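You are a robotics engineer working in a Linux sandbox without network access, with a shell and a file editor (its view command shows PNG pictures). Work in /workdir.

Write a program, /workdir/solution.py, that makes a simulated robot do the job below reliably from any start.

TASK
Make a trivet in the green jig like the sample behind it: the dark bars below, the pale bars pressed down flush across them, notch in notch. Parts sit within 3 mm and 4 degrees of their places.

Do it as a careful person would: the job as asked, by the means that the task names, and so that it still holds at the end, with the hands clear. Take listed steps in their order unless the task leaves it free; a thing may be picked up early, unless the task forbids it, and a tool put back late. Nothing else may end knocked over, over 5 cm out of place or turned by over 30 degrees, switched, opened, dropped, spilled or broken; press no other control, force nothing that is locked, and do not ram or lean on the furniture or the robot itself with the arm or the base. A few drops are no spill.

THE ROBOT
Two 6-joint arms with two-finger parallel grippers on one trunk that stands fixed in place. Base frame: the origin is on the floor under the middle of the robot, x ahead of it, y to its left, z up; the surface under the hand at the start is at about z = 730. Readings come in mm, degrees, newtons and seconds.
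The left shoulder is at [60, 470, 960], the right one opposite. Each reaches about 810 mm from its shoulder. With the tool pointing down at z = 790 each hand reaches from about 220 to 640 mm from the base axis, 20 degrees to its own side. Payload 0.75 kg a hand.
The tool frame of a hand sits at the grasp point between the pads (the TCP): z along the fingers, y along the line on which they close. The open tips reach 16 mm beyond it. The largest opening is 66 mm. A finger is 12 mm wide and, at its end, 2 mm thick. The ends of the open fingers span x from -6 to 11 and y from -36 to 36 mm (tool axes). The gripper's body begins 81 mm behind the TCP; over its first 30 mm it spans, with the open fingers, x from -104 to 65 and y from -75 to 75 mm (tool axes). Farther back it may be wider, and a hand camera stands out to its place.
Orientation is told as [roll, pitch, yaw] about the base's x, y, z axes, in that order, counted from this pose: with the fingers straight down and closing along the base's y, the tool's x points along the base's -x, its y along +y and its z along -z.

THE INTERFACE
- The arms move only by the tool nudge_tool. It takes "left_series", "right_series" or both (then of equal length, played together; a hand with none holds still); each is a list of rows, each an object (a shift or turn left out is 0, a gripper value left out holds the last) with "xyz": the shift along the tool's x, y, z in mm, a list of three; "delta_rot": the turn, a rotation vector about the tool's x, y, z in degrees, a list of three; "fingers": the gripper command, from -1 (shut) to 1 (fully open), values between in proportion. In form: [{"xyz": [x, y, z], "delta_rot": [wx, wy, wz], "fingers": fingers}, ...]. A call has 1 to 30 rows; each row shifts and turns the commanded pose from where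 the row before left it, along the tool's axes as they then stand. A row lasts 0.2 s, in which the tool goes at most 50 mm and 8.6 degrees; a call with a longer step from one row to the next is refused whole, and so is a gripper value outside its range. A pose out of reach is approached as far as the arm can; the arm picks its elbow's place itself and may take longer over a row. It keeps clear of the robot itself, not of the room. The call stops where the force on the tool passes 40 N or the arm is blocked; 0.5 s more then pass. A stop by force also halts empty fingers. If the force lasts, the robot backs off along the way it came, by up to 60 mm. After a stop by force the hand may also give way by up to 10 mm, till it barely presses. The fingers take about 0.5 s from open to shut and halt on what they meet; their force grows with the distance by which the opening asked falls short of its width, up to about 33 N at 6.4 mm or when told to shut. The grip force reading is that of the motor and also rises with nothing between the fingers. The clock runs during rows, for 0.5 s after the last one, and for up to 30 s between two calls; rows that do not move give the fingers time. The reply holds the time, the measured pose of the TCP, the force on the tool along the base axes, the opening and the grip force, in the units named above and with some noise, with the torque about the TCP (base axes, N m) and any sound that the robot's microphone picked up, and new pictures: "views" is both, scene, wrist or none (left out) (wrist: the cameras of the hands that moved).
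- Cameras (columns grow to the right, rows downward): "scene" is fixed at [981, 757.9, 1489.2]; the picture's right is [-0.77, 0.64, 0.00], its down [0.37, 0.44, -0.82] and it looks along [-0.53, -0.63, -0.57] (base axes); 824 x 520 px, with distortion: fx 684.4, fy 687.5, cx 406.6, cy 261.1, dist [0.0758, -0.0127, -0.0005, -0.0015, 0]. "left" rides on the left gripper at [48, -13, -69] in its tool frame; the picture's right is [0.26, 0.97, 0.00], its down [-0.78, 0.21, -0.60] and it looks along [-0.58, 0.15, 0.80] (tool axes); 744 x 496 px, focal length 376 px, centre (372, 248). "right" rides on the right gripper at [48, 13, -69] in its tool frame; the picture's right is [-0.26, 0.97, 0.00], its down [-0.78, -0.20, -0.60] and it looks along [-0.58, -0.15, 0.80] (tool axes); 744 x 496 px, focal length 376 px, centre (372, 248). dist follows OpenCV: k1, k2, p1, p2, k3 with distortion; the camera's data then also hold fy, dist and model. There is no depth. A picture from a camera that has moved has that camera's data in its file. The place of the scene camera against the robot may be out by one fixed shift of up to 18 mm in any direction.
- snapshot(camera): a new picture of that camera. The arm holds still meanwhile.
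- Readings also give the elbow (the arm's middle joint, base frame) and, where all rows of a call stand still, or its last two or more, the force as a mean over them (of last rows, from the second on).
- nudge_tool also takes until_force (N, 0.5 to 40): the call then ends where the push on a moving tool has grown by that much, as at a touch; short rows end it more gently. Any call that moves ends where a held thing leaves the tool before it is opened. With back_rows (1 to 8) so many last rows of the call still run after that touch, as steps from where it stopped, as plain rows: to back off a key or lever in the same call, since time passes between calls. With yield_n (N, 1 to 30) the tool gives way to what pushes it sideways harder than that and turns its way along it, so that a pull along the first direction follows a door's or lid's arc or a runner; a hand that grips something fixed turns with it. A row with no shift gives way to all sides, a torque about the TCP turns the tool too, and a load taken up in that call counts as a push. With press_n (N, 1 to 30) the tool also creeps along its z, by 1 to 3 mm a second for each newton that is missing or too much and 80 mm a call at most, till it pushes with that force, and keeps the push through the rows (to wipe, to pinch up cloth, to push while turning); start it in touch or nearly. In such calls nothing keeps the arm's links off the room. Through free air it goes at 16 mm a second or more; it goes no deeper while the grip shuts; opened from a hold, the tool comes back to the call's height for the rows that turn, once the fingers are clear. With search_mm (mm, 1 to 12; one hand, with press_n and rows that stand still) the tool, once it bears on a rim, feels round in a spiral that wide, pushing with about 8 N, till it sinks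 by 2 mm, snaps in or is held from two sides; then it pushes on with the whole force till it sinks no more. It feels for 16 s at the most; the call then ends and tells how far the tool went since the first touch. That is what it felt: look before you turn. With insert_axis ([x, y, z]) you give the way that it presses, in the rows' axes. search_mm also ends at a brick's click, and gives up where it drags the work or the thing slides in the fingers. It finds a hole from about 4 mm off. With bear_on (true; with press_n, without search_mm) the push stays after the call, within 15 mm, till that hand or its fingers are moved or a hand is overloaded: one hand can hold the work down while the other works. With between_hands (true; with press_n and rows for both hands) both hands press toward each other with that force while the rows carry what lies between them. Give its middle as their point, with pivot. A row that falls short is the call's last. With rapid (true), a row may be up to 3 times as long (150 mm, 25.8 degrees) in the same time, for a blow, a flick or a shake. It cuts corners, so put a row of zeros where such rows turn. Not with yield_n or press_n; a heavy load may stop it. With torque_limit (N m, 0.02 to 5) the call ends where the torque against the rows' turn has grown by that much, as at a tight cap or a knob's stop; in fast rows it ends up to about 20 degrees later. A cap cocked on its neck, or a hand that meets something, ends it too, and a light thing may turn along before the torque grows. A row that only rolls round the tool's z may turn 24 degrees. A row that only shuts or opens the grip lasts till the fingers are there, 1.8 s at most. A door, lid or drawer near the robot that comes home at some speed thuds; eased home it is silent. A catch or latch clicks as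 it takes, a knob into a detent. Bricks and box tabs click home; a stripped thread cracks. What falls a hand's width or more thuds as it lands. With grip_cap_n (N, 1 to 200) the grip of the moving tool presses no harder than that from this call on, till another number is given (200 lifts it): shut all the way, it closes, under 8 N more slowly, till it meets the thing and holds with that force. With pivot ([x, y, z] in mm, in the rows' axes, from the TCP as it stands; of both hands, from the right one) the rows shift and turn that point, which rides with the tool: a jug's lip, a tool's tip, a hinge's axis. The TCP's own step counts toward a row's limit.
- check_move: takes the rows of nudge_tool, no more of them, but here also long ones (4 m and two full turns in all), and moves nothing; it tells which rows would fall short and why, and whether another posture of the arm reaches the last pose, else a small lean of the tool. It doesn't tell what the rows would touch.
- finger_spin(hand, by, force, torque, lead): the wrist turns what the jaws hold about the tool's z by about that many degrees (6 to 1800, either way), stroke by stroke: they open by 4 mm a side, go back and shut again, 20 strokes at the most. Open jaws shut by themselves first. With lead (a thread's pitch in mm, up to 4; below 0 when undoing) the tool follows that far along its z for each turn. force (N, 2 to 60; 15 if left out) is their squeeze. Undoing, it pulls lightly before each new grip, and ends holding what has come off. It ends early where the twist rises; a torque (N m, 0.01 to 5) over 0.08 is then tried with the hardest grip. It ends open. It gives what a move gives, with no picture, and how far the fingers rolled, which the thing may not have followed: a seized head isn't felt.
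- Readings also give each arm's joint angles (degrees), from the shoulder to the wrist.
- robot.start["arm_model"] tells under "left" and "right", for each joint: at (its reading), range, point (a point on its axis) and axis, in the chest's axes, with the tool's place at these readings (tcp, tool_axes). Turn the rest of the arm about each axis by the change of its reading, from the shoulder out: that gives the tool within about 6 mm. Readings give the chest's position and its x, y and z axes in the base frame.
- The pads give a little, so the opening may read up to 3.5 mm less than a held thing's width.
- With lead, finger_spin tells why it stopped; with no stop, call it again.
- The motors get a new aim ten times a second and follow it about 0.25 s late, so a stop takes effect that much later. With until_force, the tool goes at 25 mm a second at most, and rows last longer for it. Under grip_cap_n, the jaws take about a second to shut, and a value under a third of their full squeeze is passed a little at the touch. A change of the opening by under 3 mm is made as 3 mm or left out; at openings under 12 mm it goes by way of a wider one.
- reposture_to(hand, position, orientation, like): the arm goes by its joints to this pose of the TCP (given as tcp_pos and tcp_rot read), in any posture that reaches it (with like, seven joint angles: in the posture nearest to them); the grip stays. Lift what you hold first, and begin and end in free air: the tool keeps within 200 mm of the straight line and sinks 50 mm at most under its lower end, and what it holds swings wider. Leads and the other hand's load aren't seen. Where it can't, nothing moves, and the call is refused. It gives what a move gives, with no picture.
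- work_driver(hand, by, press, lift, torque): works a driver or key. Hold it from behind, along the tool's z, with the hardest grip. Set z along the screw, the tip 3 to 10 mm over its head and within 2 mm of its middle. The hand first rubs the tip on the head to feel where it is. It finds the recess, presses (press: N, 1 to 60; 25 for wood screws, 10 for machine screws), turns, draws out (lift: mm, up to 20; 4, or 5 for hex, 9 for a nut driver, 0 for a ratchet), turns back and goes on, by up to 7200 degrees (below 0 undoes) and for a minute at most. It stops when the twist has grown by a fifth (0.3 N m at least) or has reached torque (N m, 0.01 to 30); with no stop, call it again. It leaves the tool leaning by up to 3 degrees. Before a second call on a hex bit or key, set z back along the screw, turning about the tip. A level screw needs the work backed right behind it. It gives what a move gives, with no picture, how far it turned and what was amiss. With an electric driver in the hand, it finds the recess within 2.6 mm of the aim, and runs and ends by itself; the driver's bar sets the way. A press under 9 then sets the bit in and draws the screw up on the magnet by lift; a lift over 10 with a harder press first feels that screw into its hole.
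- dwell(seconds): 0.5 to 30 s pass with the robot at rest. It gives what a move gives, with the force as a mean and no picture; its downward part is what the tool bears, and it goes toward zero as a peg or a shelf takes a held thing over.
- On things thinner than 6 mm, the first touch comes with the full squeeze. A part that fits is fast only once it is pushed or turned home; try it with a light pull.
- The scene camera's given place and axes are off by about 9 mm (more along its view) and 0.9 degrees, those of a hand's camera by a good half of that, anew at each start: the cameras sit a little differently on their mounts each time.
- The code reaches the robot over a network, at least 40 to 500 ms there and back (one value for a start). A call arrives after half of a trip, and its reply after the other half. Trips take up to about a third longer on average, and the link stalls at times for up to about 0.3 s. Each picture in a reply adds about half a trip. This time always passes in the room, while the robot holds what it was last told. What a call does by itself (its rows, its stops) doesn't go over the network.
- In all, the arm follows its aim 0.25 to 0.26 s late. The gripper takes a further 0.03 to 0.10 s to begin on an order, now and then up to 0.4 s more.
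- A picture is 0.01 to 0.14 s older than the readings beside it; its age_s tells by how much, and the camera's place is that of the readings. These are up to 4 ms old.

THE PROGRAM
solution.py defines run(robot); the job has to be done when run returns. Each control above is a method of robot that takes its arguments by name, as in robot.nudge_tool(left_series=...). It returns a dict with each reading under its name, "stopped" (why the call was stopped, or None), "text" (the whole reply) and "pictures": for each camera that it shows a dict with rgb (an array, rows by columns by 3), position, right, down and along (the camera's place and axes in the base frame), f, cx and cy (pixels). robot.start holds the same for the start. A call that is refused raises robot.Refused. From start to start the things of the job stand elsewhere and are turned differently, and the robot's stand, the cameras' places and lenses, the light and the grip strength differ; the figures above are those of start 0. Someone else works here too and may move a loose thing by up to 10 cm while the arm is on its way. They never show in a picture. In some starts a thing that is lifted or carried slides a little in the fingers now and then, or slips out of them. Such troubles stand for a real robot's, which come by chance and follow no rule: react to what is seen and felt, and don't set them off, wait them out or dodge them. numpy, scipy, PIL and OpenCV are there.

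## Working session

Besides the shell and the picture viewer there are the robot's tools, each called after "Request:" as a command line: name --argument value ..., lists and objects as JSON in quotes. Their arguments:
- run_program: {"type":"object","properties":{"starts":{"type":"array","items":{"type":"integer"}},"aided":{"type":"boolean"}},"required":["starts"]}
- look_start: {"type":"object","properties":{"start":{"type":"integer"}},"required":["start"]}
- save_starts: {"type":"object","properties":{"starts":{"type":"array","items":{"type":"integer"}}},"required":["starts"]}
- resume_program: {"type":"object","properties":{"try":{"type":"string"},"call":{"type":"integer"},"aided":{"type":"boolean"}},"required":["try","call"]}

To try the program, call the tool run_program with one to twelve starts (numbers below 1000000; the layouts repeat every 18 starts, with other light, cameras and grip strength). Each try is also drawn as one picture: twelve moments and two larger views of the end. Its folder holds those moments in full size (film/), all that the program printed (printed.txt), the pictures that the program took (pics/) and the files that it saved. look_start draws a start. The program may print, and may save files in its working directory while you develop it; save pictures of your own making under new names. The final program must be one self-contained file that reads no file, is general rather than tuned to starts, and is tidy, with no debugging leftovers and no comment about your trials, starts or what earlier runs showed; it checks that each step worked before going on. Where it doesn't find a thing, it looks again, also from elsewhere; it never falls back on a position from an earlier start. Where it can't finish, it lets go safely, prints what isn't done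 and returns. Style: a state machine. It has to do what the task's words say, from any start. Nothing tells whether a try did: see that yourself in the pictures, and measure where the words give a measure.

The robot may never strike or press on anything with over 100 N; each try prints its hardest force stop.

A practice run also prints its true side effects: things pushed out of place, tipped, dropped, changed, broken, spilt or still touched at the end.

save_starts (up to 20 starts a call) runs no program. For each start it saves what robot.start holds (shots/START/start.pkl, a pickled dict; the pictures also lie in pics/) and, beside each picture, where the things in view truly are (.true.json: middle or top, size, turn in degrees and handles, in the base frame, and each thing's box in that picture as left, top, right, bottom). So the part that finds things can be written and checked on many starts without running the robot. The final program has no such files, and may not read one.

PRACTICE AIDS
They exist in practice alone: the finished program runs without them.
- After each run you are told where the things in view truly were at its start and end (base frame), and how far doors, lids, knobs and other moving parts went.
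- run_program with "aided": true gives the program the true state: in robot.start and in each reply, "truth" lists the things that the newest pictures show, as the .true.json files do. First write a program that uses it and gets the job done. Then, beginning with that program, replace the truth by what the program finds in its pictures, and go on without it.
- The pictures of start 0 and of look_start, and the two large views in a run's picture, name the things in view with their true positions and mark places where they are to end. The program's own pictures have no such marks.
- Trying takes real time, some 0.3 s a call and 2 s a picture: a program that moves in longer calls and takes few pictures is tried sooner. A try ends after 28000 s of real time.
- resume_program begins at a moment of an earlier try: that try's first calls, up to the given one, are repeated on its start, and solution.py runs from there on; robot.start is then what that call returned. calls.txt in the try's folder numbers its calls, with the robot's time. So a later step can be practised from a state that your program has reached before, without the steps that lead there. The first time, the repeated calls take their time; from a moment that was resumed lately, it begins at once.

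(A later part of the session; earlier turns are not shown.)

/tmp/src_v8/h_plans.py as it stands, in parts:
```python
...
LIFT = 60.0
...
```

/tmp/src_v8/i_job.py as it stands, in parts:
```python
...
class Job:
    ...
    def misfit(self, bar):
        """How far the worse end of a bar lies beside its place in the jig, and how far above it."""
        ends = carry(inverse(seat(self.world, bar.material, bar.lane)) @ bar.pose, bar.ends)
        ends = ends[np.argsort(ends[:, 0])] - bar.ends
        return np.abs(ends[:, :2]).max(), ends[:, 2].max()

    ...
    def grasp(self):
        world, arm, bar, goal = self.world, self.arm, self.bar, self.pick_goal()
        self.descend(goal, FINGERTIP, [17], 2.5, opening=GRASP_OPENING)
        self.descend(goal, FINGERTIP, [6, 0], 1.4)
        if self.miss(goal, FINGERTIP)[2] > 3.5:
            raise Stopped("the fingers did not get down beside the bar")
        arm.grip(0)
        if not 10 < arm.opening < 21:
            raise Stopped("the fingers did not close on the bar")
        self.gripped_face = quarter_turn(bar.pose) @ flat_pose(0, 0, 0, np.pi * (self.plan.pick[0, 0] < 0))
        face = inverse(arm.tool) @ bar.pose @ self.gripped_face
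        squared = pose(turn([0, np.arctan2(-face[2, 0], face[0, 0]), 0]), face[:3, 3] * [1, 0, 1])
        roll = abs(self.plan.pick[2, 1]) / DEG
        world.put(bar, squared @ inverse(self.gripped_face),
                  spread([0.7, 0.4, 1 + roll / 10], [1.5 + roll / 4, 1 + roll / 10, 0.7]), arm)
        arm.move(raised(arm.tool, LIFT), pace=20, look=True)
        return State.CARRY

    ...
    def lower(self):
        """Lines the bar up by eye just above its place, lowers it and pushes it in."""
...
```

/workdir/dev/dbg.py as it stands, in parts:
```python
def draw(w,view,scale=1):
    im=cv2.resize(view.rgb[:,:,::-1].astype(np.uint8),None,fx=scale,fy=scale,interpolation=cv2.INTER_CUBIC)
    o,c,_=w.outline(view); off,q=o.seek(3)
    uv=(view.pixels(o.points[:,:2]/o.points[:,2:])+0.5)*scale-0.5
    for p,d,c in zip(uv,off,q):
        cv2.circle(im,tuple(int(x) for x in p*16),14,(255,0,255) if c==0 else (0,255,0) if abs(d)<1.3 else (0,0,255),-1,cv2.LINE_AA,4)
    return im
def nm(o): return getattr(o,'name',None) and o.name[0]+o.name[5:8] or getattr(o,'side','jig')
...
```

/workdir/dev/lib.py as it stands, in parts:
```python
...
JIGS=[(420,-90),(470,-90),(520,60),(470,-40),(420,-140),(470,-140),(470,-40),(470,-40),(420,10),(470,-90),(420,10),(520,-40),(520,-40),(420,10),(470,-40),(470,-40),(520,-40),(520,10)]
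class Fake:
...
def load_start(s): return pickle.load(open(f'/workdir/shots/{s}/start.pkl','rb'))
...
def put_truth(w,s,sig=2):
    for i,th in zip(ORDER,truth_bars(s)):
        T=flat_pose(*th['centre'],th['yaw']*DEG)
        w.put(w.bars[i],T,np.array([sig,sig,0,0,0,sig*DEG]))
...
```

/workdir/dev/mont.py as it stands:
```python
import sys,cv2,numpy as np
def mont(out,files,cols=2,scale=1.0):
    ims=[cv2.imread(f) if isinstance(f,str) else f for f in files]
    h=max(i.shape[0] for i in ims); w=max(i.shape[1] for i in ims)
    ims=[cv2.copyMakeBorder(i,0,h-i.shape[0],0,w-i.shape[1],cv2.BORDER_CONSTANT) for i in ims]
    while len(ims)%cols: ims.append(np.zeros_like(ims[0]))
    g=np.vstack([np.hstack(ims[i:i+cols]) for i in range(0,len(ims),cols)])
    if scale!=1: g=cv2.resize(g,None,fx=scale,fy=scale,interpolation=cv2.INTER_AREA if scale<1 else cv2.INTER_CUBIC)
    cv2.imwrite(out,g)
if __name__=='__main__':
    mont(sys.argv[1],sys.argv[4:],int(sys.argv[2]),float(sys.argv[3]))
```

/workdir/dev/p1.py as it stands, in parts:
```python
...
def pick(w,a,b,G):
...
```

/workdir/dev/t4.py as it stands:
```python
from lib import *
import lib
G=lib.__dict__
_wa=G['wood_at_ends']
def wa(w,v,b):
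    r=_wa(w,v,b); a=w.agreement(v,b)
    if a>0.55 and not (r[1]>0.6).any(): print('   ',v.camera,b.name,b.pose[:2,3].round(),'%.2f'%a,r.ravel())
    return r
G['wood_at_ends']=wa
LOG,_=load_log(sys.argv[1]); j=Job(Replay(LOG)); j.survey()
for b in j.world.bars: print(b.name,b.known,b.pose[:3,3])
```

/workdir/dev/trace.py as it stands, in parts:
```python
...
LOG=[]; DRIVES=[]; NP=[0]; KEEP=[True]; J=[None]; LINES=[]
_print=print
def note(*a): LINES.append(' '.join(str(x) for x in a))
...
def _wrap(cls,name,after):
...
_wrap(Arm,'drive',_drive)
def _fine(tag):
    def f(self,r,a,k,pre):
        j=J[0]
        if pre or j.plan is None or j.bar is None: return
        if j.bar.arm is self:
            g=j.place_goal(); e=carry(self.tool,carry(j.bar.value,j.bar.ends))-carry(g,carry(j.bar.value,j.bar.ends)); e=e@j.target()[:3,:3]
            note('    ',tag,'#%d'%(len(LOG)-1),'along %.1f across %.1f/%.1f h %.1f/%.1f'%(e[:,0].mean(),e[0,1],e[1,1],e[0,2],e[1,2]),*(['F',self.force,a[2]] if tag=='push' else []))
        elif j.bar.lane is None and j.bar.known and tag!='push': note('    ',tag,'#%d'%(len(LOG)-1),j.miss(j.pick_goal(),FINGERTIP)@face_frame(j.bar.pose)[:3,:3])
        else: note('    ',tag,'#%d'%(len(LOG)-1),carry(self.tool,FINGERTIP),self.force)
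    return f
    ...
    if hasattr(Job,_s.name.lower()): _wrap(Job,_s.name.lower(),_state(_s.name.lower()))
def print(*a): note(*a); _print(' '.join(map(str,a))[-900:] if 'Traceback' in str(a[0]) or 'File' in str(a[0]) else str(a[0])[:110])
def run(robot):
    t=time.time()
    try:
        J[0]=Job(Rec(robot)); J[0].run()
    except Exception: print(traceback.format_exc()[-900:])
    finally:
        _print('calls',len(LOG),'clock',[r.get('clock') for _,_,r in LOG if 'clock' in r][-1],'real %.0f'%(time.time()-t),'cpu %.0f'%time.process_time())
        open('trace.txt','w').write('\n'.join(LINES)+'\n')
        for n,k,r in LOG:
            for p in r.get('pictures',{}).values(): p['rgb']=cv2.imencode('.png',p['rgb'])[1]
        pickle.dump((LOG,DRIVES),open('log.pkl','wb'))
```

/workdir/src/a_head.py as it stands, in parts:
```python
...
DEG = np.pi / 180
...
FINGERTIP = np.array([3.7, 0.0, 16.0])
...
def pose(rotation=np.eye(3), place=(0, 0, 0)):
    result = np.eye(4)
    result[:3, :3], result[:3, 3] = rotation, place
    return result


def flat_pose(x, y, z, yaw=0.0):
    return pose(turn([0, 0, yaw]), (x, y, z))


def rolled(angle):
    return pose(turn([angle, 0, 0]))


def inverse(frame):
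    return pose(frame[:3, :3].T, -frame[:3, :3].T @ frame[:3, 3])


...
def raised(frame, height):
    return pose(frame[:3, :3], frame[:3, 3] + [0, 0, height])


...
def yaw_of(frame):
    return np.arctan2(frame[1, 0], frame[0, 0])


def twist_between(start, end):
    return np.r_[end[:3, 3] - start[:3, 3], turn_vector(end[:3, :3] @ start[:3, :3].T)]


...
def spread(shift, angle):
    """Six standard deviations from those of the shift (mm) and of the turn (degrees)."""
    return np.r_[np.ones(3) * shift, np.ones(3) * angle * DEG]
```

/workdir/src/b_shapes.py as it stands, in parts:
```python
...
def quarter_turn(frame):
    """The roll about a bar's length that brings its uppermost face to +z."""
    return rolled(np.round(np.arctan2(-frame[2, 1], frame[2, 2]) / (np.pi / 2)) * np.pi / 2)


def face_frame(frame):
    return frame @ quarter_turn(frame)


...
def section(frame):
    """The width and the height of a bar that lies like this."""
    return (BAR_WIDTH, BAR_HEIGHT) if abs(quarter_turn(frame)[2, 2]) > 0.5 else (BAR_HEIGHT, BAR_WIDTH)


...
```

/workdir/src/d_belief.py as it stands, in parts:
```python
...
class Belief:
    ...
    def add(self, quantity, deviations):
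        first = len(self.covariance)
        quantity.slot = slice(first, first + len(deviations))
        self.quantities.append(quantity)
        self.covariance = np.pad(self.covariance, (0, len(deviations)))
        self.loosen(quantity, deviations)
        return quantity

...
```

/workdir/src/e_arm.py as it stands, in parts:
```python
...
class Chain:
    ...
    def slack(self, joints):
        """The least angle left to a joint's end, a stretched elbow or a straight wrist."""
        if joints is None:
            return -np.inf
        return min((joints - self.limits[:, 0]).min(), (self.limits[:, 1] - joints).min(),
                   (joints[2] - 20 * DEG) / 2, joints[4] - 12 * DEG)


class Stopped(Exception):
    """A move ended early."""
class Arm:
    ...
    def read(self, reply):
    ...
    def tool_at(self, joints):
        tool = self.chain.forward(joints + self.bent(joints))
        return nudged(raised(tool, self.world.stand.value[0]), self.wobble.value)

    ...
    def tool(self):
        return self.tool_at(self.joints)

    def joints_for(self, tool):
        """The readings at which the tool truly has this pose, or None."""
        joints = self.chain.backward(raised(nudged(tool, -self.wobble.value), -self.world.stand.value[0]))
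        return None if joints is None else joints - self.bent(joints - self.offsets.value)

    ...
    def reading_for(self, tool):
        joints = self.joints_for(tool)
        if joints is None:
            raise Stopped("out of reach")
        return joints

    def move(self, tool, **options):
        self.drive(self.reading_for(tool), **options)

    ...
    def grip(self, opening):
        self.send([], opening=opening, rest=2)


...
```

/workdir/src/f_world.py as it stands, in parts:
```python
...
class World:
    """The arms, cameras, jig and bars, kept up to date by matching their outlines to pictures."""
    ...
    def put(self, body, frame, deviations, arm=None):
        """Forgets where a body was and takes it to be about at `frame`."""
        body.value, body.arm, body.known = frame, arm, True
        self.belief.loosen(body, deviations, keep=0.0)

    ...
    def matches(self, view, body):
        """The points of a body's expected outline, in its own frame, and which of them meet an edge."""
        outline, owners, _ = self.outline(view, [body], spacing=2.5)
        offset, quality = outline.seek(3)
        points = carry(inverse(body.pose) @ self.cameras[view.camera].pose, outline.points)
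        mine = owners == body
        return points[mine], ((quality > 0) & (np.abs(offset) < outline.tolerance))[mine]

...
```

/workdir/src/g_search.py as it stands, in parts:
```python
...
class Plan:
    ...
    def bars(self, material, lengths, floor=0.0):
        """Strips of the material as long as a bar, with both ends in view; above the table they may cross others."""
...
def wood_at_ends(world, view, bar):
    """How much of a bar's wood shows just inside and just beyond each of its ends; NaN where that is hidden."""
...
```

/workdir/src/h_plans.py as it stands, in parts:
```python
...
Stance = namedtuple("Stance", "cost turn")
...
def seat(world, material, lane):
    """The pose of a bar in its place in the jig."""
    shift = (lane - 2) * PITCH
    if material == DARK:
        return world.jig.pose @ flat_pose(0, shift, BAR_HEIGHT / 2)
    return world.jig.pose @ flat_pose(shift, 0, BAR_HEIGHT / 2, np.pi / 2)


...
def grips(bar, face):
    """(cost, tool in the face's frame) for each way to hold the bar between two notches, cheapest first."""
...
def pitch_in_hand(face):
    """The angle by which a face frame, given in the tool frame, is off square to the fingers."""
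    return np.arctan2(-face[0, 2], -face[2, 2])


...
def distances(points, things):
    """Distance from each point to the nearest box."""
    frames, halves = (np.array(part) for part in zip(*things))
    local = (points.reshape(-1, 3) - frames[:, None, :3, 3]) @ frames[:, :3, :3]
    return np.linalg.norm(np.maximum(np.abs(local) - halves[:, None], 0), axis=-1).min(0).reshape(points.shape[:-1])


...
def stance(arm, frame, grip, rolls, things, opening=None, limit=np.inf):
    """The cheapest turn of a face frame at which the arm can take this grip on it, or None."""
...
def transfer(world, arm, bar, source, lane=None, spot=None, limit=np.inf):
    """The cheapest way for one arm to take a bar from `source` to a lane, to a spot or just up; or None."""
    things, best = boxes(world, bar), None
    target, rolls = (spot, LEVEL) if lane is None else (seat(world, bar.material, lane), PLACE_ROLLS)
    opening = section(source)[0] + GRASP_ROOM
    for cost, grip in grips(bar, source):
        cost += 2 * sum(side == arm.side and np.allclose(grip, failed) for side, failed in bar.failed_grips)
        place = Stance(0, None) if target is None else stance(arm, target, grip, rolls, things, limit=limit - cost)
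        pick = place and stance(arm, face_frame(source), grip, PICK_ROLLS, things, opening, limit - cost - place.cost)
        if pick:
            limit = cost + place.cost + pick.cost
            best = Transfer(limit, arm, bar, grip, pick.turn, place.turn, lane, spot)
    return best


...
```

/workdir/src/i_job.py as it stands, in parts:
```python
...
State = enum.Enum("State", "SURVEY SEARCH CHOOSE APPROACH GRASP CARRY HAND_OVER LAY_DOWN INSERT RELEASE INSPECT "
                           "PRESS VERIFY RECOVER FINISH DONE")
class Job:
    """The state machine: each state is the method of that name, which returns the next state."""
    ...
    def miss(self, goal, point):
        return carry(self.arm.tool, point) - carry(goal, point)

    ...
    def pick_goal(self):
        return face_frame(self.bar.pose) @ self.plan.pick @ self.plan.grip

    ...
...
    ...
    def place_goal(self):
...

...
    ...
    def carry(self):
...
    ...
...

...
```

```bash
        world, arm, bar = self.world, self.plan.arm, self.bar
        self.take_up(arm)
        self.lift(arm)
        arm.move(raised(self.pick_goal(), 85), opening=50, look=True)
        if world.follow(arm.view, bar, (self.NUDGED, 3 * self.NUDGED)):
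            if bar.last_place is not None or ends_fit(world, arm.view, bar):
                arm.hover(self.pick_goal(), FINGERTIP, 32, look=True)
                if world.follow(arm.view, bar, (self.UNMOVED, self.NUDGED)):
                    return State.GRASP
        bar.lose()
        return State.CHOOSE

    def close_on(self, arm, face, doubt):
        """Shuts the fingers on the bar and takes it to sit square between them, with this face toward the hand."""
        bar = self.bar
        arm.grip(0)
        if abs(arm.opening + 1 - section(face)[0]) > 2 + doubt[3] / DEG:
            raise Stopped("the fingers did not close on the bar")
        held = inverse(arm.tool) @ bar.pose @ face
        square = pose(turn([0, np.pi + pitch_in_hand(held), 0]), held[:3, 3] * [1, 0, 1])
        self.gripped_face = face
        self.world.put(bar, square @ inverse(face), doubt, arm)

    def grasp(self):
        arm, bar, goal = self.arm, self.bar, self.pick_goal()
        self.descend(goal, FINGERTIP, [17], 2.5, opening=section(bar.pose)[0] + GRASP_ROOM)
        self.descend(goal, FINGERTIP, [6, 0], 1.4)
        if self.miss(goal, FINGERTIP)[2] > 3.5:
            raise Stopped("the fingers did not get down beside the bar")
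        roll = abs(self.plan.pick[2, 1]) / DEG
        self.close_on(arm, quarter_turn(bar.pose) @ flat_pose(0, 0, 0, np.pi * (self.plan.pick[0, 0] < 0)),
                      spread([0.7, 0.4, 1 + roll / 10], [1.5 + roll / 4, 1 + roll / 10, 0.7]))
        arm.move(raised(arm.tool, LIFT), pace=20, look=True)
        return State.CARRY

    # With a bar in the hand.

    def watch_load(self):
        """Finds how the bar now sits in the fingers; false if the picture does not show it."""
        world, view, bar = self.world, self.arm.view, self.bar
        if self.arm.opening < 9:
            raise Stopped("the bar has slipped out")
        held = bar.value
        agreement = world.follow(view, bar, (self.STEADY, self.SLID, 3 * self.SLID))
        if agreement < 0.65:
            guesses = [pose(place=(0, 0, sunk)) @ swung(held, angle)
                       for angle in np.arange(-90, 91, 10) * DEG for sunk in (0, 7)]
            guesses += [held @ pose(place=(shift, 0, 0)) for shift in np.arange(-40, 41, 10)]
            agreement = world.refit(view, bar, [(guess, self.SLID) for guess in guesses],
                                    max(agreement + 0.15, 0.7)) or agreement
        return agreement > 0

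    def place_goal(self):
        target = seat(self.world, self.bar.material, self.plan.lane)
        return target @ self.plan.place @ inverse(self.bar.value @ self.gripped_face)

    def fit_to_insert(self):
        """Whether the bar, as it is seen to sit in the fingers, can go into its lane."""
        if not self.watch_load() or self.plan.lane is None:
            return False
        things, goal = boxes(self.world), self.place_goal()
        grip_depth = BAR_HEIGHT / 2 - carry(inverse(self.bar.value), FINGERTIP)[2]
        return (self.arm.chain.slack(self.arm.joints_for(goal)) > -DEG and 2 < grip_depth < BAR_HEIGHT + 1
                and finger_room(raised(goal, 3), BAR_WIDTH + 4, things) > 0
                and distances(carry(goal, HAND_CORNERS[:-1]), things).min() > 3)

    def carry(self):
        """Takes the bar over its lane, unless it has to be turned over or gripped anew first."""
        fit = self.fit_to_insert()
        if self.attempts > 3 or self.effort > self.PATIENCE:
            return State.LAY_DOWN
        if not is_upright(self.gripped_face):
            return State.HAND_OVER
        if not fit:
            return State.LAY_DOWN
        self.arm.move(raised(self.place_goal(), LIFT), look=True)
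        return State.INSERT

    def hand_over(self):
        """Turns the bar by a quarter: the other hand takes it at right angles to this one."""
        world, bar, giver, taker = self.world, self.bar, self.arm, self.other(self.arm)
        chosen = meeting(world, bar, self.gripped_face, taker)
        if chosen is None:
            return State.LAY_DOWN
        self.lift(giver, 80)
        giver.move(chosen.tool, look=True)
        before = bar.value
        if not self.watch_load() or np.abs(carry(bar.value, bar.ends) - carry(before, bar.ends)).max() > 12:
            raise Stopped("the bar has moved in the fingers")
        try:
            for distance in (80, 32):
                taker.move(backed(bar.pose @ chosen.face @ chosen.grip, distance), opening=40, look=True)
                if not world.follow(taker.view, bar, (self.STEADY, self.SLID)):
                    raise Stopped("the other hand does not see the bar")
            for distance in (14, 4, 0):
                taker.creep(FINGERTIP, carry(backed(bar.pose @ chosen.face @ chosen.grip, distance), FINGERTIP))
            self.close_on(taker, chosen.face, spread([1.5, 0.4, 1.5], [2, 2, 1]))
        finally:
            holder, idle = bar.arm, self.other(bar.arm)
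            self.arm = holder
            idle.grip(40)
            idle.move(backed(idle.tool, 70), pace=15)
            self.take_up(holder)
        taker.send([], look=True)
        return State.CARRY

    def lay_down(self):
        """Lays the bar on bare table, for the other arm or for a new grip."""
        arm, bar = self.arm, self.bar
        rest, goal = resting_place(self.world, bar, self.gripped_face, self.plan.spot)
        self.plan = self.plan._replace(lane=None, spot=rest)
        self.lift(arm, 35)
        hanging = max(TABLE_Z - carry(goal, arm.extremes())[:, 2].min(), 0)
        arm.move(raised(goal, LIFT + hanging), look=True)
        self.watch_load()
        arm.hover(goal, FINGERTIP, 16, pace=12)
        for height in (6, 0):
            arm.creep(FINGERTIP, carry(raised(goal, height), FINGERTIP), learn=height > 0)
        arm.push(arm.reading_for(goal), FINGERTIP, 3)
        return State.RELEASE

    @staticmethod
    def rim(bar):
        """The height over its place at which a bar first meets the holders or the dark bars."""
        return HOLDER_HEIGHT if bar.material == DARK else BAR_HEIGHT

    def height_left(self):
        return self.miss(self.place_goal(), self.bar.value[:3, 3])[2]

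    def insert(self):
        """Lines the bar up by eye just above its lane, lowers it past the rim and pushes it in."""
        arm, bar, rim = self.arm, self.bar, self.rim(self.bar)
        for height in (28, 15, None):
            if not self.fit_to_insert():
                raise Stopped("the bar has moved in the fingers")
            if height:
                arm.hover(raised(self.place_goal(), rim / 2), bar.value[:3, 3], rim / 2 + height, look=True)
        goal, middle = self.place_goal(), bar.value[:3, 3]
        self.descend(goal, middle, [rim + 9, rim + 3.5], 1.0)
        arm.creep(middle, carry(raised(goal, rim - 5), middle), learn=False)
        if self.height_left() > rim - 2.5:
            arm.push(arm.reading_for(raised(goal, rim - 3)), middle, 4)
        if self.height_left() > rim - 2:
            raise Stopped("the bar rests on the rim")
        if self.height_left() > 9:
            arm.creep(middle, carry(raised(goal, 7), middle), learn=False)
        for force in (5, 10):
            if self.height_left() > 2 and self.height_left() < 12:
                arm.push(arm.reading_for(goal), middle, force)
        if self.height_left() > 7.3:
            raise Stopped("the bar did not go down")
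        return State.RELEASE

    def release(self):
        world, arm, bar = self.world, self.arm, self.bar
        if arm.opening < 9:
            raise Stopped("the bar has slipped out")
        arm.push(arm.joints, FINGERTIP, 0)
        width = arm.opening
        arm.grip(width + GRASP_ROOM)
        if arm.opening < width + 7:
            arm.grip(width + GRASP_ROOM + 4)
        bar.lane = self.plan.lane
        if bar.lane is None:
            world.put(bar, self.plan.spot, self.NUDGED)
        else:
            world.put(bar, seat(world, bar.material, bar.lane), self.SEATED)
        self.lift(arm, 15)
        self.lift(arm, 65, opening=FULL_OPENING, look=True)
        return State.INSPECT

    # With the bar let go.

    def inspect(self):
        """Sees whether the bar lies as it should now that the fingers are off it."""
        world, view, bar = self.world, self.arm.view, self.bar
        if bar.lane is None:
            if self.attempts or world.follow(view, bar, (self.UNMOVED, 2 * self.NUDGED)) < 0.6:
                bar.lose()
            return State.CHOOSE
        seen = world.follow(view, bar, (self.UNMOVED, spread(3, 2)))
        beside, above = misfit(world, bar, bar.lane)
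        if not seen or beside > 2.8:
            bar.lose()
            return State.CHOOSE
        return State.PRESS if bar.material == PALE or above > 2 else State.CHOOSE

    def press(self):
        """Presses the bar flush with the shut fingertips, over its outer crossings."""
        world, bar = self.world, self.bar
        home = seat(world, bar.material, bar.lane)
        reach = notch_places(bar.length)[-1] if bar.material == PALE else min(1.5 * PITCH, bar.length / 2 - 8)
        places = carry(home, [[reach, 0, BAR_HEIGHT / 2], [-reach, 0, BAR_HEIGHT / 2]])
        for force in (17, 24):
            places = sorted(places, key=lambda place: np.linalg.norm(place - self.arm.chain.shoulder))
            chosen = filter(None, (pressing_pose(world, place, self.arm) for place in places))
            proud = max((self.press_on(*way, force) for way in chosen), default=0)
            if proud < 1.5:
                break
        self.lift(self.arm)
        if proud < 5:
            world.put(bar, home, self.SEATED)
        else:
            bar.lose()
        return State.CHOOSE

    def press_on(self, arm, goal, point, force):
        """Presses with `point` at the goal and tells how far above it the fingertips stayed."""
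        turning = np.linalg.norm(twist_between(arm.tool, goal)[3:])
        if arm is not self.arm or arm.opening > 5 or turning > 0.3:
            self.take_up(arm)
            self.lift(arm)
            arm.move(raised(goal, 45), opening=0, look=True)
            self.world.absorb([arm.view])
        arm.hover(goal, point, 20)
        self.descend(goal, point, [11], 2)
        height = 2.0
        with contextlib.suppress(Stopped):
            arm.push(arm.reading_for(goal), point, force)
            height = self.miss(goal, point)[2]
        arm.move(raised(goal, 22), learn=False)
        return height

    def verify(self):
        """Looks the finished trivet over from both sides and presses down whatever stands proud."""
        world = self.world
        seen = dict.fromkeys(world.bars, 0.0)
        for bar in world.bars:
            world.belief.loosen(bar, self.SEATED / 2)
        for arm in (self.arm, self.other(self.arm)):
            for view in filter(None, (self.sight(arm, 0, 0, heading, 260) for heading in (-135, -45))):
                world.absorb([view])
                seen = {bar: max(share, world.agreement(view, bar)) for bar, share in seen.items()}
        self.faults = [bar for bar in world.bars if seen[bar] < 0.3 or max(misfit(world, bar, bar.lane)) > 2.5]
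        self.reviews += 1
        proud = [bar for bar in self.faults if bar.material == PALE]
        if proud and self.reviews < 4:
            self.bar = proud[0]
            return State.PRESS
        return State.FINISH

    def recover(self):
        """Gets the hand clear after a setback and goes on from what it now holds."""
        arm, bar = self.arm, self.bar
        if arm is None:
            return State.SURVEY if bar is None else State.CHOOSE
        if bar and bar.arm and arm.opening > 9:
            if self.plan.lane is not None and np.linalg.norm(self.miss(self.place_goal(), bar.value[:3, 3])) < 7.3:
                return State.RELEASE
            self.attempts += 1
            self.lift(arm, 45, look=True)
            return State.CARRY
        if self.plan and bar.known and bar.lane is None:
            if bar.arm is None:
                bar.failed_grips.append((arm.side, self.plan.grip))
            bar.lose()
        self.plan = None
        if arm.opening > 5:
            arm.grip(min(max(arm.opening + 8, BAR_WIDTH + GRASP_ROOM), FULL_OPENING))
        self.lift(arm)
        if bar is None:
            return State.SURVEY
        return State.PRESS if bar.lane is not None and bar.material == PALE else State.CHOOSE

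    def finish(self):
        self.take_up(None)
        return State.DONE


def run(robot):
    Job(robot).run()
E
python3 - <<'E'
s=open('/workdir/dev/lib.py').read()
s=s.replace("        if i>=5: T=T@pose(turn([np.pi,0,0]))\n","")
open('/workdir/dev/lib.py','w').write(s)
s=open('/workdir/dev/t3.py').read()
s=s.replace("T.bar.value=T.spot@inverse(quarter_turn(T.bar.pose));","T.bar.value=T.spot if T.lane is None else seat(w,m,T.lane);")
open('/workdir/dev/t3.py','w').write(s)
E
dev/py dev/t3.py 0 2 11 12 16 17
```

```text
0 (420, -90) 9s Ld4:0.5 Ld3:1.7 Rd0:2.3 Ld[360  84]:4.9(t-0,o-20,r0,l0) Rd2:0.8 Ld[360  72]:6.2(t-14,o-17,r-8,l0) Rd1:0.8 Rp1:0.1 Rp2:0.1 Rp3:0.1 Rp0:0.1 Rp4:0.7
2 (520, 60) 5s Ld3:0.1 Ld4:0.1 Ld2:0.7 Ld1:1.7 Ld0:3.1(t24,o50,r0,l0) Lp0:1.4 Rp1:2.6(t32,o14,r0,l0) Rp2:4.9(t32,o52,r0,l0) Lp4:6.1(t32,o49,r0,l0) Rp[348   0]:6.1(t-0,o18,r0,l0) Lp3:1.7
11 (520, -40) 9s Ld4:0.8 Ld3:2.5 Rd0:4.1(t32,o49,r0,l0) Ld[348   0]:5.5(t14,o15,r0,l0) Rd1:0.4 Ld[348   0]:5.5(t-14,o-17,r0,l0) Rd2:0.8 Rp0:0.1 Rp1:0.4 Rp2:0.8 Rp3:2.6(t32,o14,r0,l0) Rp4:10.1(t24,o50,r0,l8)
12 (520, -40) 9s Ld4:0.8 Ld3:2.5(t14,o53,r0,l0) Rd0:4.1(t32,o49,r0,l0) Ld[348  24]:4.6(t-0,o-20,r0,l0) Rd1:0.6 Ld[348  36]:5.5(t-14,o-17,r0,l0) Rd2:0.8 Rp0:0.1 Rp1:0.4 Rp2:0.7 Rp3:2.6(t32,o14,r0,l0) Rp4:10.1(t24,o50,r0,l8)
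16 (520, -40) 7s Ld4:0.8 Ld3:2.5(t14,o53,r0,l0) Rd0:3.9(t24,o50,r8,l0) Ld[348  72]:4.8(t-0,o-20,r0,l0) Rd2:0.8 Ld[348 -36]:4.5(t-0,o-20,r0,l0) Rd1:0.4 Rp0:0.1 Rp1:0.4 Rp2:0.8 Rp3:3.2(t24,o53,r0,l0) Rp4:10.1(t24,o50,r0,l8)
17 (520, 10) 6s Ld4:0.1 Ld3:0.8 Ld2:1.7 Ld1:4.1(t32,o50,r0,l0) Ld[348   0]:4.6(t-0,o-20,r0,l0) Rd0:0.5 Rp0:0.5 Rp1:0.9 Rp2:2.6(t32,o14,r0,l0) Rp3:5.4(t39,o50,r0,l0) Lp4:13.1(t32,o49,r0,l-12)
```

```bash
cd /workdir; python3 - <<'E'
def sub(path, *pairs):
    s=open(path).read()
    for a,b in pairs:
        assert s.count(a)==1,(path,a,s.count(a))
        s=s.replace(a,b)
    open(path,'w').write(s)
sub('src/i_job.py',
('''    def close_on(self, arm, face, doubt):
        """Shuts the fingers on the bar and takes it to sit square between them, with this face toward the hand."""
        bar = self.bar
        arm.grip(0)
        if abs(arm.opening + 1 - section(face)[0]) > 2 + doubt[3] / DEG:
''','''    def close_on(self, arm, face, skew):
        """Shuts the fingers on the bar, up to `skew` degrees off this face, and takes it to sit square in them."""
        bar = self.bar
        arm.grip(0)
        if not -3.5 < arm.opening + 1 - section(face)[0] < 3 + skew / 4:
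'''),
('''        self.gripped_face = face
''','''        doubt = spread([0.7, 0.4, 1 + skew / 10], [1.5 + skew / 4, 1 + skew / 10, 0.7])
        self.gripped_face = face
'''),
('''        roll = abs(self.plan.pick[2, 1]) / DEG
        self.close_on(arm, quarter_turn(bar.pose) @ flat_pose(0, 0, 0, np.pi * (self.plan.pick[0, 0] < 0)),
                      spread([0.7, 0.4, 1 + roll / 10], [1.5 + roll / 4, 1 + roll / 10, 0.7]))
''','''        face = quarter_turn(bar.pose) @ flat_pose(0, 0, 0, np.pi * (self.plan.pick[0, 0] < 0))
        self.close_on(arm, face, abs(self.plan.pick[2, 1]) / DEG)
'''),
("self.close_on(taker, chosen.face, spread([1.5, 0.4, 1.5], [2, 2, 1]))","self.close_on(taker, chosen.face, 6)"),
("if self.height_left() > 2 and self.height_left() < 12:","if 2 < self.height_left() < 12:"))

s=open('dev/trace.py').read()
a=s.index('def _fine(tag):'); b=s.index("def print(*a)")
s=s[:a]+'''def _force(arm): return np.array([r for _,_,r in LOG if arm.side+'_contact_force' in r][-1][arm.side+'_contact_force'])
ST=[None]
def _fine(tag):
    def f(self,r,a,k,pre):
        j=J[0]
        if pre or j.plan is None or j.bar is None: return
        if j.bar.arm is self and j.plan.lane is not None:
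            g=j.place_goal(); e=carry(self.tool,carry(j.bar.value,j.bar.ends))-carry(g,carry(j.bar.value,j.bar.ends)); e=e@seat(j.world,j.bar.material,j.plan.lane)[:3,:3]
            note('    ',tag,'#%d'%(len(LOG)-1),'along %.1f across %.1f/%.1f h %.1f/%.1f'%(e[:,0].mean(),e[0,1],e[1,1],e[0,2],e[1,2]),*(['F',_force(self),a[2]] if tag=='push' else []))
        elif j.bar.arm is self: note('    ',tag,'#%d'%(len(LOG)-1),'z ends',carry(j.bar.pose,j.bar.ends)[:,2],_force(self))
        elif ST[0] in('approach','grasp'): note('    ',tag,'#%d'%(len(LOG)-1),j.miss(j.pick_goal(),FINGERTIP)@face_frame(j.bar.pose)[:3,:3])
        elif ST[0]=='hand_over': note('    ',tag,'#%d'%(len(LOG)-1),'tip on bar',carry(inverse(j.bar.pose)@self.tool,FINGERTIP),_force(self))
        else: note('    ',tag,'#%d'%(len(LOG)-1),carry(self.tool,FINGERTIP),_force(self))
    return f
for _n in ('hover','creep','push'): _wrap(Arm,_n,_fine(_n))
def shot(w,v,tag):
    NP[0]+=1; cv2.imwrite(f'v{NP[0]:03d}_{tag}.jpg',draw(w,v)); return NP[0]
def _refit(self,r,a,k,pre):
    v,b=a[0],a[1]
    if pre: return b.value.copy(),self.arms[v.camera].tool if v.camera in self.arms else None
    d=twist_between(r[0][0],b.value); m=self.matches(v,b)[1]
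    note('   fit v%d'%shot(self,v,ST[0]),ST[0],'n=%d'%len(a[2]),'%.2f'%r[1],'%d/%d'%(m.sum(),len(m)),'bar',d[:3],d[3:]/DEG,*(['tool',twist_between(r[0][1],self.arms[v.camera].tool)[:3],'op',self.arms[v.camera].opening] if r[0][1] is not None else []))
_wrap(World,'refit',_refit)
def _press_on(self,r,a,k,pre):
    if not pre: note('   press_on',a[0].side,'lean %.0f'%np.degrees(np.arccos(-a[1][2,2])),'force',a[3],'h %.1f'%r[1])
_wrap(Job,'press_on',_press_on)
def _rpy(T): return Rotation.from_matrix(T[:3,:3]).as_euler('xyz',degrees=True).round()
def _examine(self,r,a,k,pre):
    if pre: note('   examine',nm(a[0]),'at',a[1][:3,3],_rpy(a[1]))
    else: note('   examined',r[1],a[0].pose[:3,3],_rpy(a[0].pose))
_wrap(Job,'examine',_examine)
_fb=find_bars
def find_bars(w,v):
    k=[b for b in w.bars if not b.known]; _fb(w,v)
    note('   find v%d'%shot(w,v,'find'),v.camera,[(nm(b),b.pose[:3,3].round().tolist()) for b in k if b.known])
_ef=ends_fit
def ends_fit(w,v,b):
    r=_ef(w,v,b)
    if not r: note('   ends do not fit',(wood_at_ends(w,v,b).ravel()*100).round())
    return r
_mt=meeting
def meeting(w,b,f,t):
    r=_mt(w,b,f,t)
    if r: note('   meeting cost %.1f'%r.cost,'giver',r.tool[:3,3],'taker tip',carry(r.face@r.grip,FINGERTIP),'giver tip',carry(inverse(b.value),FINGERTIP))
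    return r
def _state(name):
    def f(self,r,a,k,pre):
        if pre: ST[0]=name; return
        w=self.world; T=self.plan
        if name=='survey': note('jig',w.jig.pose[:3,3],'t',LOG[-1][2].get('clock'))
        if name=='choose' and T and r[1] is State.APPROACH:
            tilt=np.degrees(np.arctan2(-T.grip[0,2],-T.grip[2,2])); off=carry(T.grip,FINGERTIP)[0]; ro=lambda X: None if X is None else round(np.degrees(np.arcsin(X[2,1])))
            note('#%d t=%.0f'%(len(LOG)-1,LOG[-1][2].get('clock',0)),T.arm.side,T.bar.name,T.bar.pose[:3,3],'->',T.lane if T.spot is None else T.spot[:2,3],f'cost {T.cost:.1f} tilt {tilt:.0f} off {off:.0f} roll {ro(T.pick)} lean {ro(T.place)}')
        elif name=='inspect':
            b=self.bar; note('   inspect',np.round(misfit(w,b,b.lane),1) if b.lane is not None else ('table',b.known),'->',r[1].name)
        elif name=='verify':
            note('   verify v%d'%shot(w,self.arm.view,'verify'),[(nm(b),np.round(misfit(w,b,b.lane),1).tolist()) for b in w.bars],[nm(b) for b in self.faults],'->',r[1].name)
            for a_ in w.arms.values(): note('   calib',a_.offsets.value/DEG,a_.sag.value/DEG,a_.droop/DEG,w.stand.value)
        elif name in ('recover','search','press','finish','hand_over','lay_down'): note('  ',name,'#%d'%(len(LOG)-1),'->',r[1].name)
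    return f
for _s in State:
    if hasattr(Job,_s.name.lower()): _wrap(Job,_s.name.lower(),_state(_s.name.lower()))
'''+s[b:]
s=s.replace("def print(*a): note(*a); _print(' '.join(map(str,a))[-900:] if 'Traceback' in str(a[0]) or 'File' in str(a[0]) else str(a[0])[:110])",
"def print(*a):\n    note(*a)\n    if 'Setback' not in str(a[0]): _print(' '.join(map(str,a))[-900:] if 'Traceback' in str(a[0]) or 'File' in str(a[0]) else str(a[0])[:110])")
s=s.replace("_print('calls',len(LOG),","_print('setbacks',sum('Setback' in l for l in LINES),'calls',len(LOG),")
open('dev/trace.py','w').write(s)
E
cat > dev/drop.py <<'E'
# ---- dev: deliberate drops, to practise the recovery
_carry=Job.carry; DROPPED=set(); RNG=[None]
def _carry_drop(self):
    if RNG[0] is None: RNG[0]=np.random.default_rng(int(LOG[0][2]['left_tcp_pos'][0]*10)+int(LOG[0][2]['right_tcp_pos'][0]*1000))
    rng=RNG[0]; arm=self.arm
    if self.bar not in DROPPED and self.plan.lane is not None:
        DROPPED.add(self.bar)
        if rng.random()<0.45 and self.fit_to_insert():
            share=rng.choice([0,rng.random(),rng.random(),1]); roll=rng.choice([0,0,0,20,-20,45,-45])
            q=arm.joints+share*(arm.reading_for(raised(self.place_goal(),LIFT))-arm.joints); T=arm.tool_at(q)
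            bp=T@self.bar.value; T2=raised(bp@rolled(roll*DEG)@inverse(self.bar.value),20*(abs(roll)>30))
            if arm.chain.slack(arm.joints_for(T2))<2*DEG: T2=T; roll=0
            note('TEST DROP share %.2f roll %d'%(share,roll))
            arm.move(T2); arm.grip(60); arm.grip(0)
            raise Stopped('test drop')
    return _carry(self)
Job.carry=_carry_drop
E
cat > dev/t6.py <<'E'
from lib import *
s=0; w=World(Fake(load_start(s))); jx,jy=JIGS[s]
w.put(w.jig,flat_pose(jx,jy,742),np.zeros(6)); put_truth(w,s)
for arm in w.arms.values():
  taker=[a for a in w.arms.values() if a is not arm][0]
  for bar in (w.bars[0],w.bars[2]):
    for q in (1,2):
      for gi in (0,1,6):
        face=rolled(q*np.pi/2); grip=grips(bar,face)[gi][1]
        w.put(bar,inverse(grip)@inverse(face),np.zeros(6),arm); t=time.time()
        m=meeting(w,bar,face,taker); ap=bar.value@m.face@m.grip
        room=min(distances(carry(f,HAND_POINTS),HAND_BOXES).min() for f in (ap,inverse(ap)))
        print(arm.side,bar.length,q,'giver off %.0f tilt %.0f'%(carry(inverse(bar.value),FINGERTIP)[0],pitch_in_hand(inverse(grip))/DEG),'cost %.1f room %.0f'%(m.cost,room),'taker off %.0f tilt %.0f'%(carry(m.face@m.grip,FINGERTIP)[0],pitch_in_hand(inverse(m.grip))/DEG),m.tool[:3,3].round(),'yaw %.0f'%(yaw_of(m.tool@bar.value)/DEG),(arm.joints_for(m.tool)/DEG).round(),'%.1fs'%(time.time()-t))
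        bar.arm=None
  break
E
dev/py dev/t6.py
```

```text
left 124.0 1 giver off -20 tilt -0 cost 4.4 room 33 taker off 50 tilt -24 [448.  17. 901.] yaw -150 [  46.   29.   91.   32.   18. -131.] 0.2s
left 124.0 1 giver off 18 tilt -0 cost 10.3 room 13 taker off -53 tilt -0 [418.  11. 901.] yaw 180 [  42.   33.   85.   52.   42. -172.] 0.4sTraceback (most recent call last):
  File "/workdir/dev/t6.py", line 11, in <module>
    m=meeting(w,bar,face,taker); ap=bar.value@m.face@m.grip
                                              ^^^^^^
AttributeError: 'NoneType' object has no attribute 'face'
```

```bash
cd /workdir; cat > dev/t6.py <<'E'
from lib import *
s=0; w=World(Fake(load_start(s))); jx,jy=JIGS[s]
w.put(w.jig,flat_pose(jx,jy,742),np.zeros(6)); put_truth(w,s)
arm=w.arms['left']; taker=w.arms['right']
for bar in (w.bars[0],):
    for q in (1,):
      for c,grip in grips(bar,rolled(q*np.pi/2))[:22]:
        face=rolled(q*np.pi/2)
        w.put(bar,inverse(grip)@inverse(face),np.zeros(6),arm); t=time.time()
        m=meeting(w,bar,face,taker); head='giver off %.0f tilt %.0f body %.0f c %.1f'%(carry(grip,FINGERTIP)[0],pitch_in_hand(inverse(grip))/DEG,carry(grip,[20,0,-100])[0],c)
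        if m is None: print(head,None); continue
        ap=bar.value@m.face@m.grip
        room=min(distances(carry(f,HAND_POINTS),HAND_BOXES).min() for f in (ap,inverse(ap)))
        print(head,'cost %.1f room %.0f'%(m.cost,room),'taker off %.0f tilt %.0f'%(carry(m.grip,FINGERTIP)[0],pitch_in_hand(inverse(m.grip))/DEG),'yaw %.0f'%(yaw_of(m.tool@bar.value)/DEG),(arm.joints_for(m.tool)/DEG).round()[3:],(taker.joints_for(m.tool@ap)/DEG).round()[3:])
print(arm.chain.limits.T/DEG)
E
dev/py dev/t6.py
```

```text
giver off -20 tilt -0 body -36 c 0.0 cost 4.4 room 33 taker off 50 tilt -24 yaw -150 [  32.   18. -131.] [ 68.  37. 150.]
giver off 18 tilt -0 body 2 c 0.3 cost 10.3 room 13 taker off 53 tilt -0 yaw 180 [  52.   42. -172.] [46. 53. 14.]
giver off -22 tilt -14 body -9 c 0.4 cost 8.4 room 21 taker off 50 tilt -24 yaw -150 [-55.  16. -37.] [ 76.  32. 144.]
giver off -17 tilt 14 body -61 c 0.7 cost 3.0 room 34 taker off -52 tilt 14 yaw -150 [  54.   35. -154.] [ 56.  51. -19.]
giver off 16 tilt -14 body 29 c 0.7 cost 3.5 room 34 taker off 51 tilt -14 yaw 150 [ 58.  46. 161.] [59. 32. 20.]
giver off 21 tilt 14 body -23 c 1.0 None
giver off -23 tilt -24 body 10 c 1.2 None
giver off 15 tilt -24 body 48 c 1.5 cost 2.7 room 38 taker off 51 tilt -14 yaw 150 [ 70.  33. 150.] [59. 32. 20.]
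giver off -55 tilt -0 body -71 c 1.5 cost 2.0 room 48 taker off -55 tilt -0 yaw 180 [  46.   52. -167.] [54. 39.  6.]
giver off 53 tilt -0 body 37 c 1.8 cost 5.7 room 33 taker off 51 tilt -14 yaw 150 [ 52.  62. 166.] [59. 32. 20.]
giver off -57 tilt -14 body -44 c 1.9 cost 2.7 room 39 taker off -52 tilt 14 yaw 180 [  46.   31. -167.] [55. 19.  7.]
giver off -16 tilt 24 body -78 c 2.0 cost 3.0 room 38 taker off 51 tilt -14 yaw -150 [  65.   41. -164.] [ 62.  44. 157.]
giver off -24 tilt -32 body 24 c 2.1 None
giver off -52 tilt 14 body -96 c 2.2 cost 1.7 room 33 taker off -17 tilt 14 yaw -150 [  53.   38. -155.] [ 53.  54. -15.]
giver off 51 tilt -14 body 64 c 2.2 cost 1.9 room 35 taker off 14 tilt -24 yaw 150 [ 62.  44. 157.] [64. 41. 16.]
giver off 22 tilt 24 body -40 c 2.3 None
giver off 14 tilt -32 body 62 c 2.4 cost 2.6 room 41 taker off 51 tilt -14 yaw 150 [ 88.  25. 134.] [59. 32. 20.]
giver off 56 tilt 14 body 12 c 2.5 cost 10.2 room 15 taker off -55 tilt -0 yaw 180 [  53.   57. -173.] [  46.   52. -167.]
giver off -58 tilt -24 body -25 c 2.7 cost 6.3 room 23 taker off -55 tilt -0 yaw 180 [  42.   16. -163.] [54. 39.  6.]
giver off 50 tilt -24 body 83 c 3.0 cost 1.2 room 35 taker off 15 tilt -14 yaw 150 [ 76.  31. 144.] [60. 28. 22.]
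giver off -26 tilt -39 body 35 c 3.1 None
giver off 12 tilt -39 body 73 c 3.4 cost 2.6 room 44 taker off 51 tilt -14 yaw 150 [115.  20. 109.] [59. 32. 20.]
[[-175. -104.    2. -175. -105. -175.]
 [ 175.   70.  178.  175.  126.  175.]]
```

```bash
cd /workdir; python3 - <<'E'
def sub(path, *pairs):
    s=open(path).read()
    for a,b in pairs:
        assert s.count(a)==1,(path,a,s.count(a))
        s=s.replace(a,b)
    open(path,'w').write(s)
sub('src/h_plans.py',
('''        place = Stance(0, None) if target is None else stance(arm, target, grip, rolls, things, limit=limit - cost)
''','''        if target is None:
            in_the_way_of_a_second_hand = max(carry(grip, [20, 0, -100])[0] + 65, 0)
            place = Stance(in_the_way_of_a_second_hand / 10, None)
        else:
            place = stance(arm, target, grip, rolls, things, limit=limit - cost)
'''))
E
dev/mk dev/drop.py; sed -i 's/^LOG,_=load_log(sys.argv\[1\])/LOG,_=load_log(sys.argv[1])/' dev/t4.py; dev/py dev/t4.py 008_start17 | tail -11
```

```text
    left dark 124 mm bar [345. 181.] 0.83 [0.95 0.93 0.   0.  ]
dark 124 mm bar True [398.23 231.99 739.  ]
dark 190 mm bar True [571.71 174.92 739.  ]
dark 218 mm bar True [590.45 214.21 739.  ]
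dark 190 mm bar True [597.46 296.94 739.  ]
dark 124 mm bar True [345.29 181.25 739.  ]
pale 124 mm bar False [0. 0. 0.]
pale 190 mm bar True [ 556.05 -241.57  739.  ]
pale 218 mm bar True [ 570.97 -192.    739.  ]
pale 190 mm bar False [0. 0. 0.]
pale 124 mm bar False [0. 0. 0.]
```

```bash
cd /workdir; head -16 runs/008_start17/trace.txt | cut -c1-200; grep -E "find v" runs/008_start0/trace.txt | head -12| cut -c1-200
```

```text
   find v1 right [('d190', [562.0, 185.0, 739.0]), ('d218', [581.0, 224.0, 739.0]), ('p190', [549.0, -234.0, 739.0])]
   find v2 right [('p218', [565.0, -184.0, 739.0])]
   find v3 right []
   find v4 right []
   find v5 left [('p124', [312.0, -176.0, 739.0])]
   find v6 left [('d190', [593.0, 301.0, 739.0])]
   find v7 left []
   find v8 left [('d124', [398.0, 232.0, 739.0]), ('d124', [345.0, 181.0, 739.0])]
jig [512.9  13.9 742. ] t 54.5
   find v9 scene [('p190', [543.0, -131.0, 739.0]), ('p124', [376.0, -201.0, 739.0])]
   search #14 -> CHOOSE
#14 t=0 left dark 124 mm bar [345.  181.1 739. ] -> 4 cost 0.1 tilt -0 off -20 roll 0 lean 0
   follow v10 True 219/263 bar [-0.1 -0.2  0. ] [ 0.  -0.   0.1] tool [-0.7 -0.4 -1.6] op 50.0
     hover #16 [-2.4  0.2 31.8]
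   follow v11 True 230/269 bar [0.  0.1 0. ] [0. 0. 0.] tool [-1.1 -0.3 -0.9] op 50.0
     creep #17 [ 0.6  1.5 16.6]
   find v1 right [('d124', [248.0, 47.0, 739.0]), ('d190', [553.0, 44.0, 739.0])]
   find v2 right [('p190', [543.0, -263.0, 739.0]), ('p218', [483.0, -310.0, 739.0]), ('p190', [494.0, -374.0, 739.0])]
   find v3 right []
   find v4 right [('p124', [267.0, -338.0, 739.0]), ('p124', [327.0, -348.0, 739.0])]
   find v5 left []
   find v6 left [('d218', [491.0, 118.0, 739.0]), ('d190', [530.0, 177.0, 739.0])]
   find v7 left []
   find v8 left [('d124', [301.0, 141.0, 739.0])]
   find v68 right [('p218', [495.0, -386.0, 739.0])]
```

Request:
run_program --starts '[19,23,27]'

```text
start 19: the program ran to its end; ended at 1559 s after 358 calls; force stops 0; side effects: none; picture: runs/009_start19/film.png
truly, at the start (base frame, mm): long trivet bar middle [554.0, 111.0, 739.0], turned -1.0 degrees; medium trivet bar middle [524.0, 55.0, 739.0], turned 4.0 degrees; medium trivet bar middle [547.0, 181.0, 739.0], turned -10.0 degrees; short trivet bar middle [297.0, 38.0, 739.0], turned -100.0 degrees; short trivet bar middle [370.0, 160.0, 739.0], turned -90.0 degrees; long trivet bar middle [537.0, -286.0, 739.0], turned -1.0 degrees; medium trivet bar middle [540.0, -236.0, 739.0], turned 4.0 degrees; medium trivet bar middle [594.0, -362.0, 739.0], turned 1.0 degrees; short trivet bar middle [309.0, -245.0, 739.0], turned -78.0 degrees; short trivet bar middle [385.0, -303.0, 739.0], turned 95.0 degrees; tea light middle [560.0, 397.0, 738.0], turned -90.0 degrees
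truly, at the end (base frame, mm): long trivet bar middle [470.0, -90.0, 751.0], turned 180.0 degrees; medium trivet bar middle [470.0, -52.0, 751.0], turned 0.0 degrees; medium trivet bar middle [470.0, -128.0, 751.0], turned 180.0 degrees; short trivet bar middle [470.0, -166.0, 751.0], turned 180.0 degrees; short trivet bar middle [409.0, 18.0, 750.0], turned 131.0 degrees; long trivet bar middle [537.0, -286.0, 739.0], turned -1.0 degrees; medium trivet bar middle [540.0, -236.0, 739.0], turned 4.0 degrees; medium trivet bar middle [594.0, -362.0, 739.0], turned 1.0 degrees; short trivet bar middle [309.0, -245.0, 739.0], turned -78.0 degrees; short trivet bar middle [385.0, -303.0, 739.0], turned 95.0 degrees; fondue fork middle [574.0, 560.0, 818.0], turned -90.0 degrees; burner cup middle [560.0, 475.0, 739.0], turned -90.0 degrees; tea light middle [560.0, 397.0, 738.0], turned -90.0 degrees; fondue fork middle [618.0, 560.0, 818.0], turned -90.0 degrees; fondue fork middle [662.0, 560.0, 818.0], turned -90.0 degrees; fork holder middle [640.0, 560.0, 773.0], turned 0.0 degrees
Not done: the dark 124 mm bar is not in its place.
Not done: the pale 124 mm bar is not in its place.
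Not done: the pale 190 mm bar is not in its place.
Not done: the pale 218 mm bar is not in its place.
Not done: the pale 190 mm bar is not in its place.
Not done: the pale 124 mm bar is not in its place.
setbacks 1 calls 359 clock 1558.7 real 1707 cpu 189

start 23: the program ran to its end; ended at 989 s after 499 calls; force stops 0; side effects: none; picture: runs/009_start23/film.png
truly, at the start (base frame, mm): long trivet bar middle [494.0, 59.0, 739.0], turned 4.0 degrees; medium trivet bar middle [537.0, 1.0, 739.0], turned -1.0 degrees; medium trivet bar middle [480.0, 160.0, 739.0], turned 28.0 degrees; short trivet bar middle [300.0, -16.0, 739.0], turned -87.0 degrees; short trivet bar middle [354.0, 69.0, 739.0], turned -88.0 degrees; long trivet bar middle [588.0, -343.0, 739.0], turned 2.0 degrees; medium trivet bar middle [482.0, -293.0, 739.0], turned 0.0 degrees; medium trivet bar middle [576.0, -414.0, 739.0], turned 3.0 degrees; short trivet bar middle [307.0, -274.0, 739.0], turned -95.0 degrees; short trivet bar middle [407.0, -378.0, 739.0], turned -75.0 degrees; tea light middle [560.0, 347.0, 738.0], turned -90.0 degrees
truly, at the end (base frame, mm): long trivet bar middle [469.0, -141.0, 751.0], turned 0.0 degrees; medium trivet bar middle [469.0, -179.0, 751.0], turned 0.0 degrees; medium trivet bar middle [469.0, -103.0, 751.0], turned 180.0 degrees; short trivet bar middle [469.0, -217.0, 751.0], turned 180.0 degrees; short trivet bar middle [469.0, -65.0, 751.0], turned 180.0 degrees; long trivet bar middle [469.0, -141.0, 751.0], turned 90.0 degrees; medium trivet bar middle [508.0, -140.0, 751.0], turned 90.0 degrees; medium trivet bar middle [432.0, -140.0, 751.0], turned 90.0 degrees; short trivet bar middle [393.0,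 -141.0, 751.0], turned -90.0 degrees; short trivet bar middle [545.0, -141.0, 751.0], turned 90.0 degrees; burner cup middle [560.0, 425.0, 739.0], turned -90.0 degrees; tea light middle [560.0, 347.0, 738.0], turned -90.0 degrees
setbacks 7 calls 500 clock 988.8 real 1378 cpu 105

start 27: the program ran to its end; ended at 1287 s after 609 calls; force stops 0; side effects: none; picture: runs/009_start27/film.png
truly, at the start (base frame, mm): long trivet bar middle [496.0, 116.0, 739.0], turned 3.0 degrees; medium trivet bar middle [486.0, 76.0, 739.0], turned 0.0 degrees; medium trivet bar middle [524.0, 201.0, 739.0], turned 20.0 degrees; short trivet bar middle [295.0, 124.0, 739.0], turned 108.0 degrees; short trivet bar middle [353.0, 110.0, 739.0], turned -86.0 degrees; long trivet bar middle [491.0, -293.0, 739.0], turned 7.0 degrees; medium trivet bar middle [565.0, -232.0, 739.0], turned 4.0 degrees; medium trivet bar middle [503.0, -371.0, 739.0], turned -4.0 degrees; short trivet bar middle [301.0, -245.0, 739.0], turned -90.0 degrees; short trivet bar middle [351.0, -304.0, 739.0], turned -96.0 degrees; sample trivet middle [740.0, -90.0, 739.0], turned -90.0 degrees
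truly, at the end (base frame, mm): long trivet bar middle [470.0, -90.0, 751.0], turned -180.0 degrees; medium trivet bar middle [470.0, -128.0, 751.0], turned -180.0 degrees; medium trivet bar middle [470.0, -52.0, 751.0], turned 0.0 degrees; short trivet bar middle [470.0, -166.0, 751.0], turned -180.0 degrees; short trivet bar middle [470.0, -14.0, 751.0], turned 0.0 degrees; long trivet bar middle [470.0, -90.0, 751.0], turned 90.0 degrees; medium trivet bar middle [508.0, -90.0, 751.0], turned -90.0 degrees; medium trivet bar middle [432.0, -90.0, 751.0], turned 90.0 degrees; short trivet bar middle [394.0, -90.0, 751.0], turned -90.0 degrees; short trivet bar middle [546.0, -91.0, 751.0], turned 90.0 degrees; tea light middle [560.0, 397.0, 738.0], turned -90.0 degrees
setbacks 7 calls 610 clock 1287.2 real 1705 cpu 136
```

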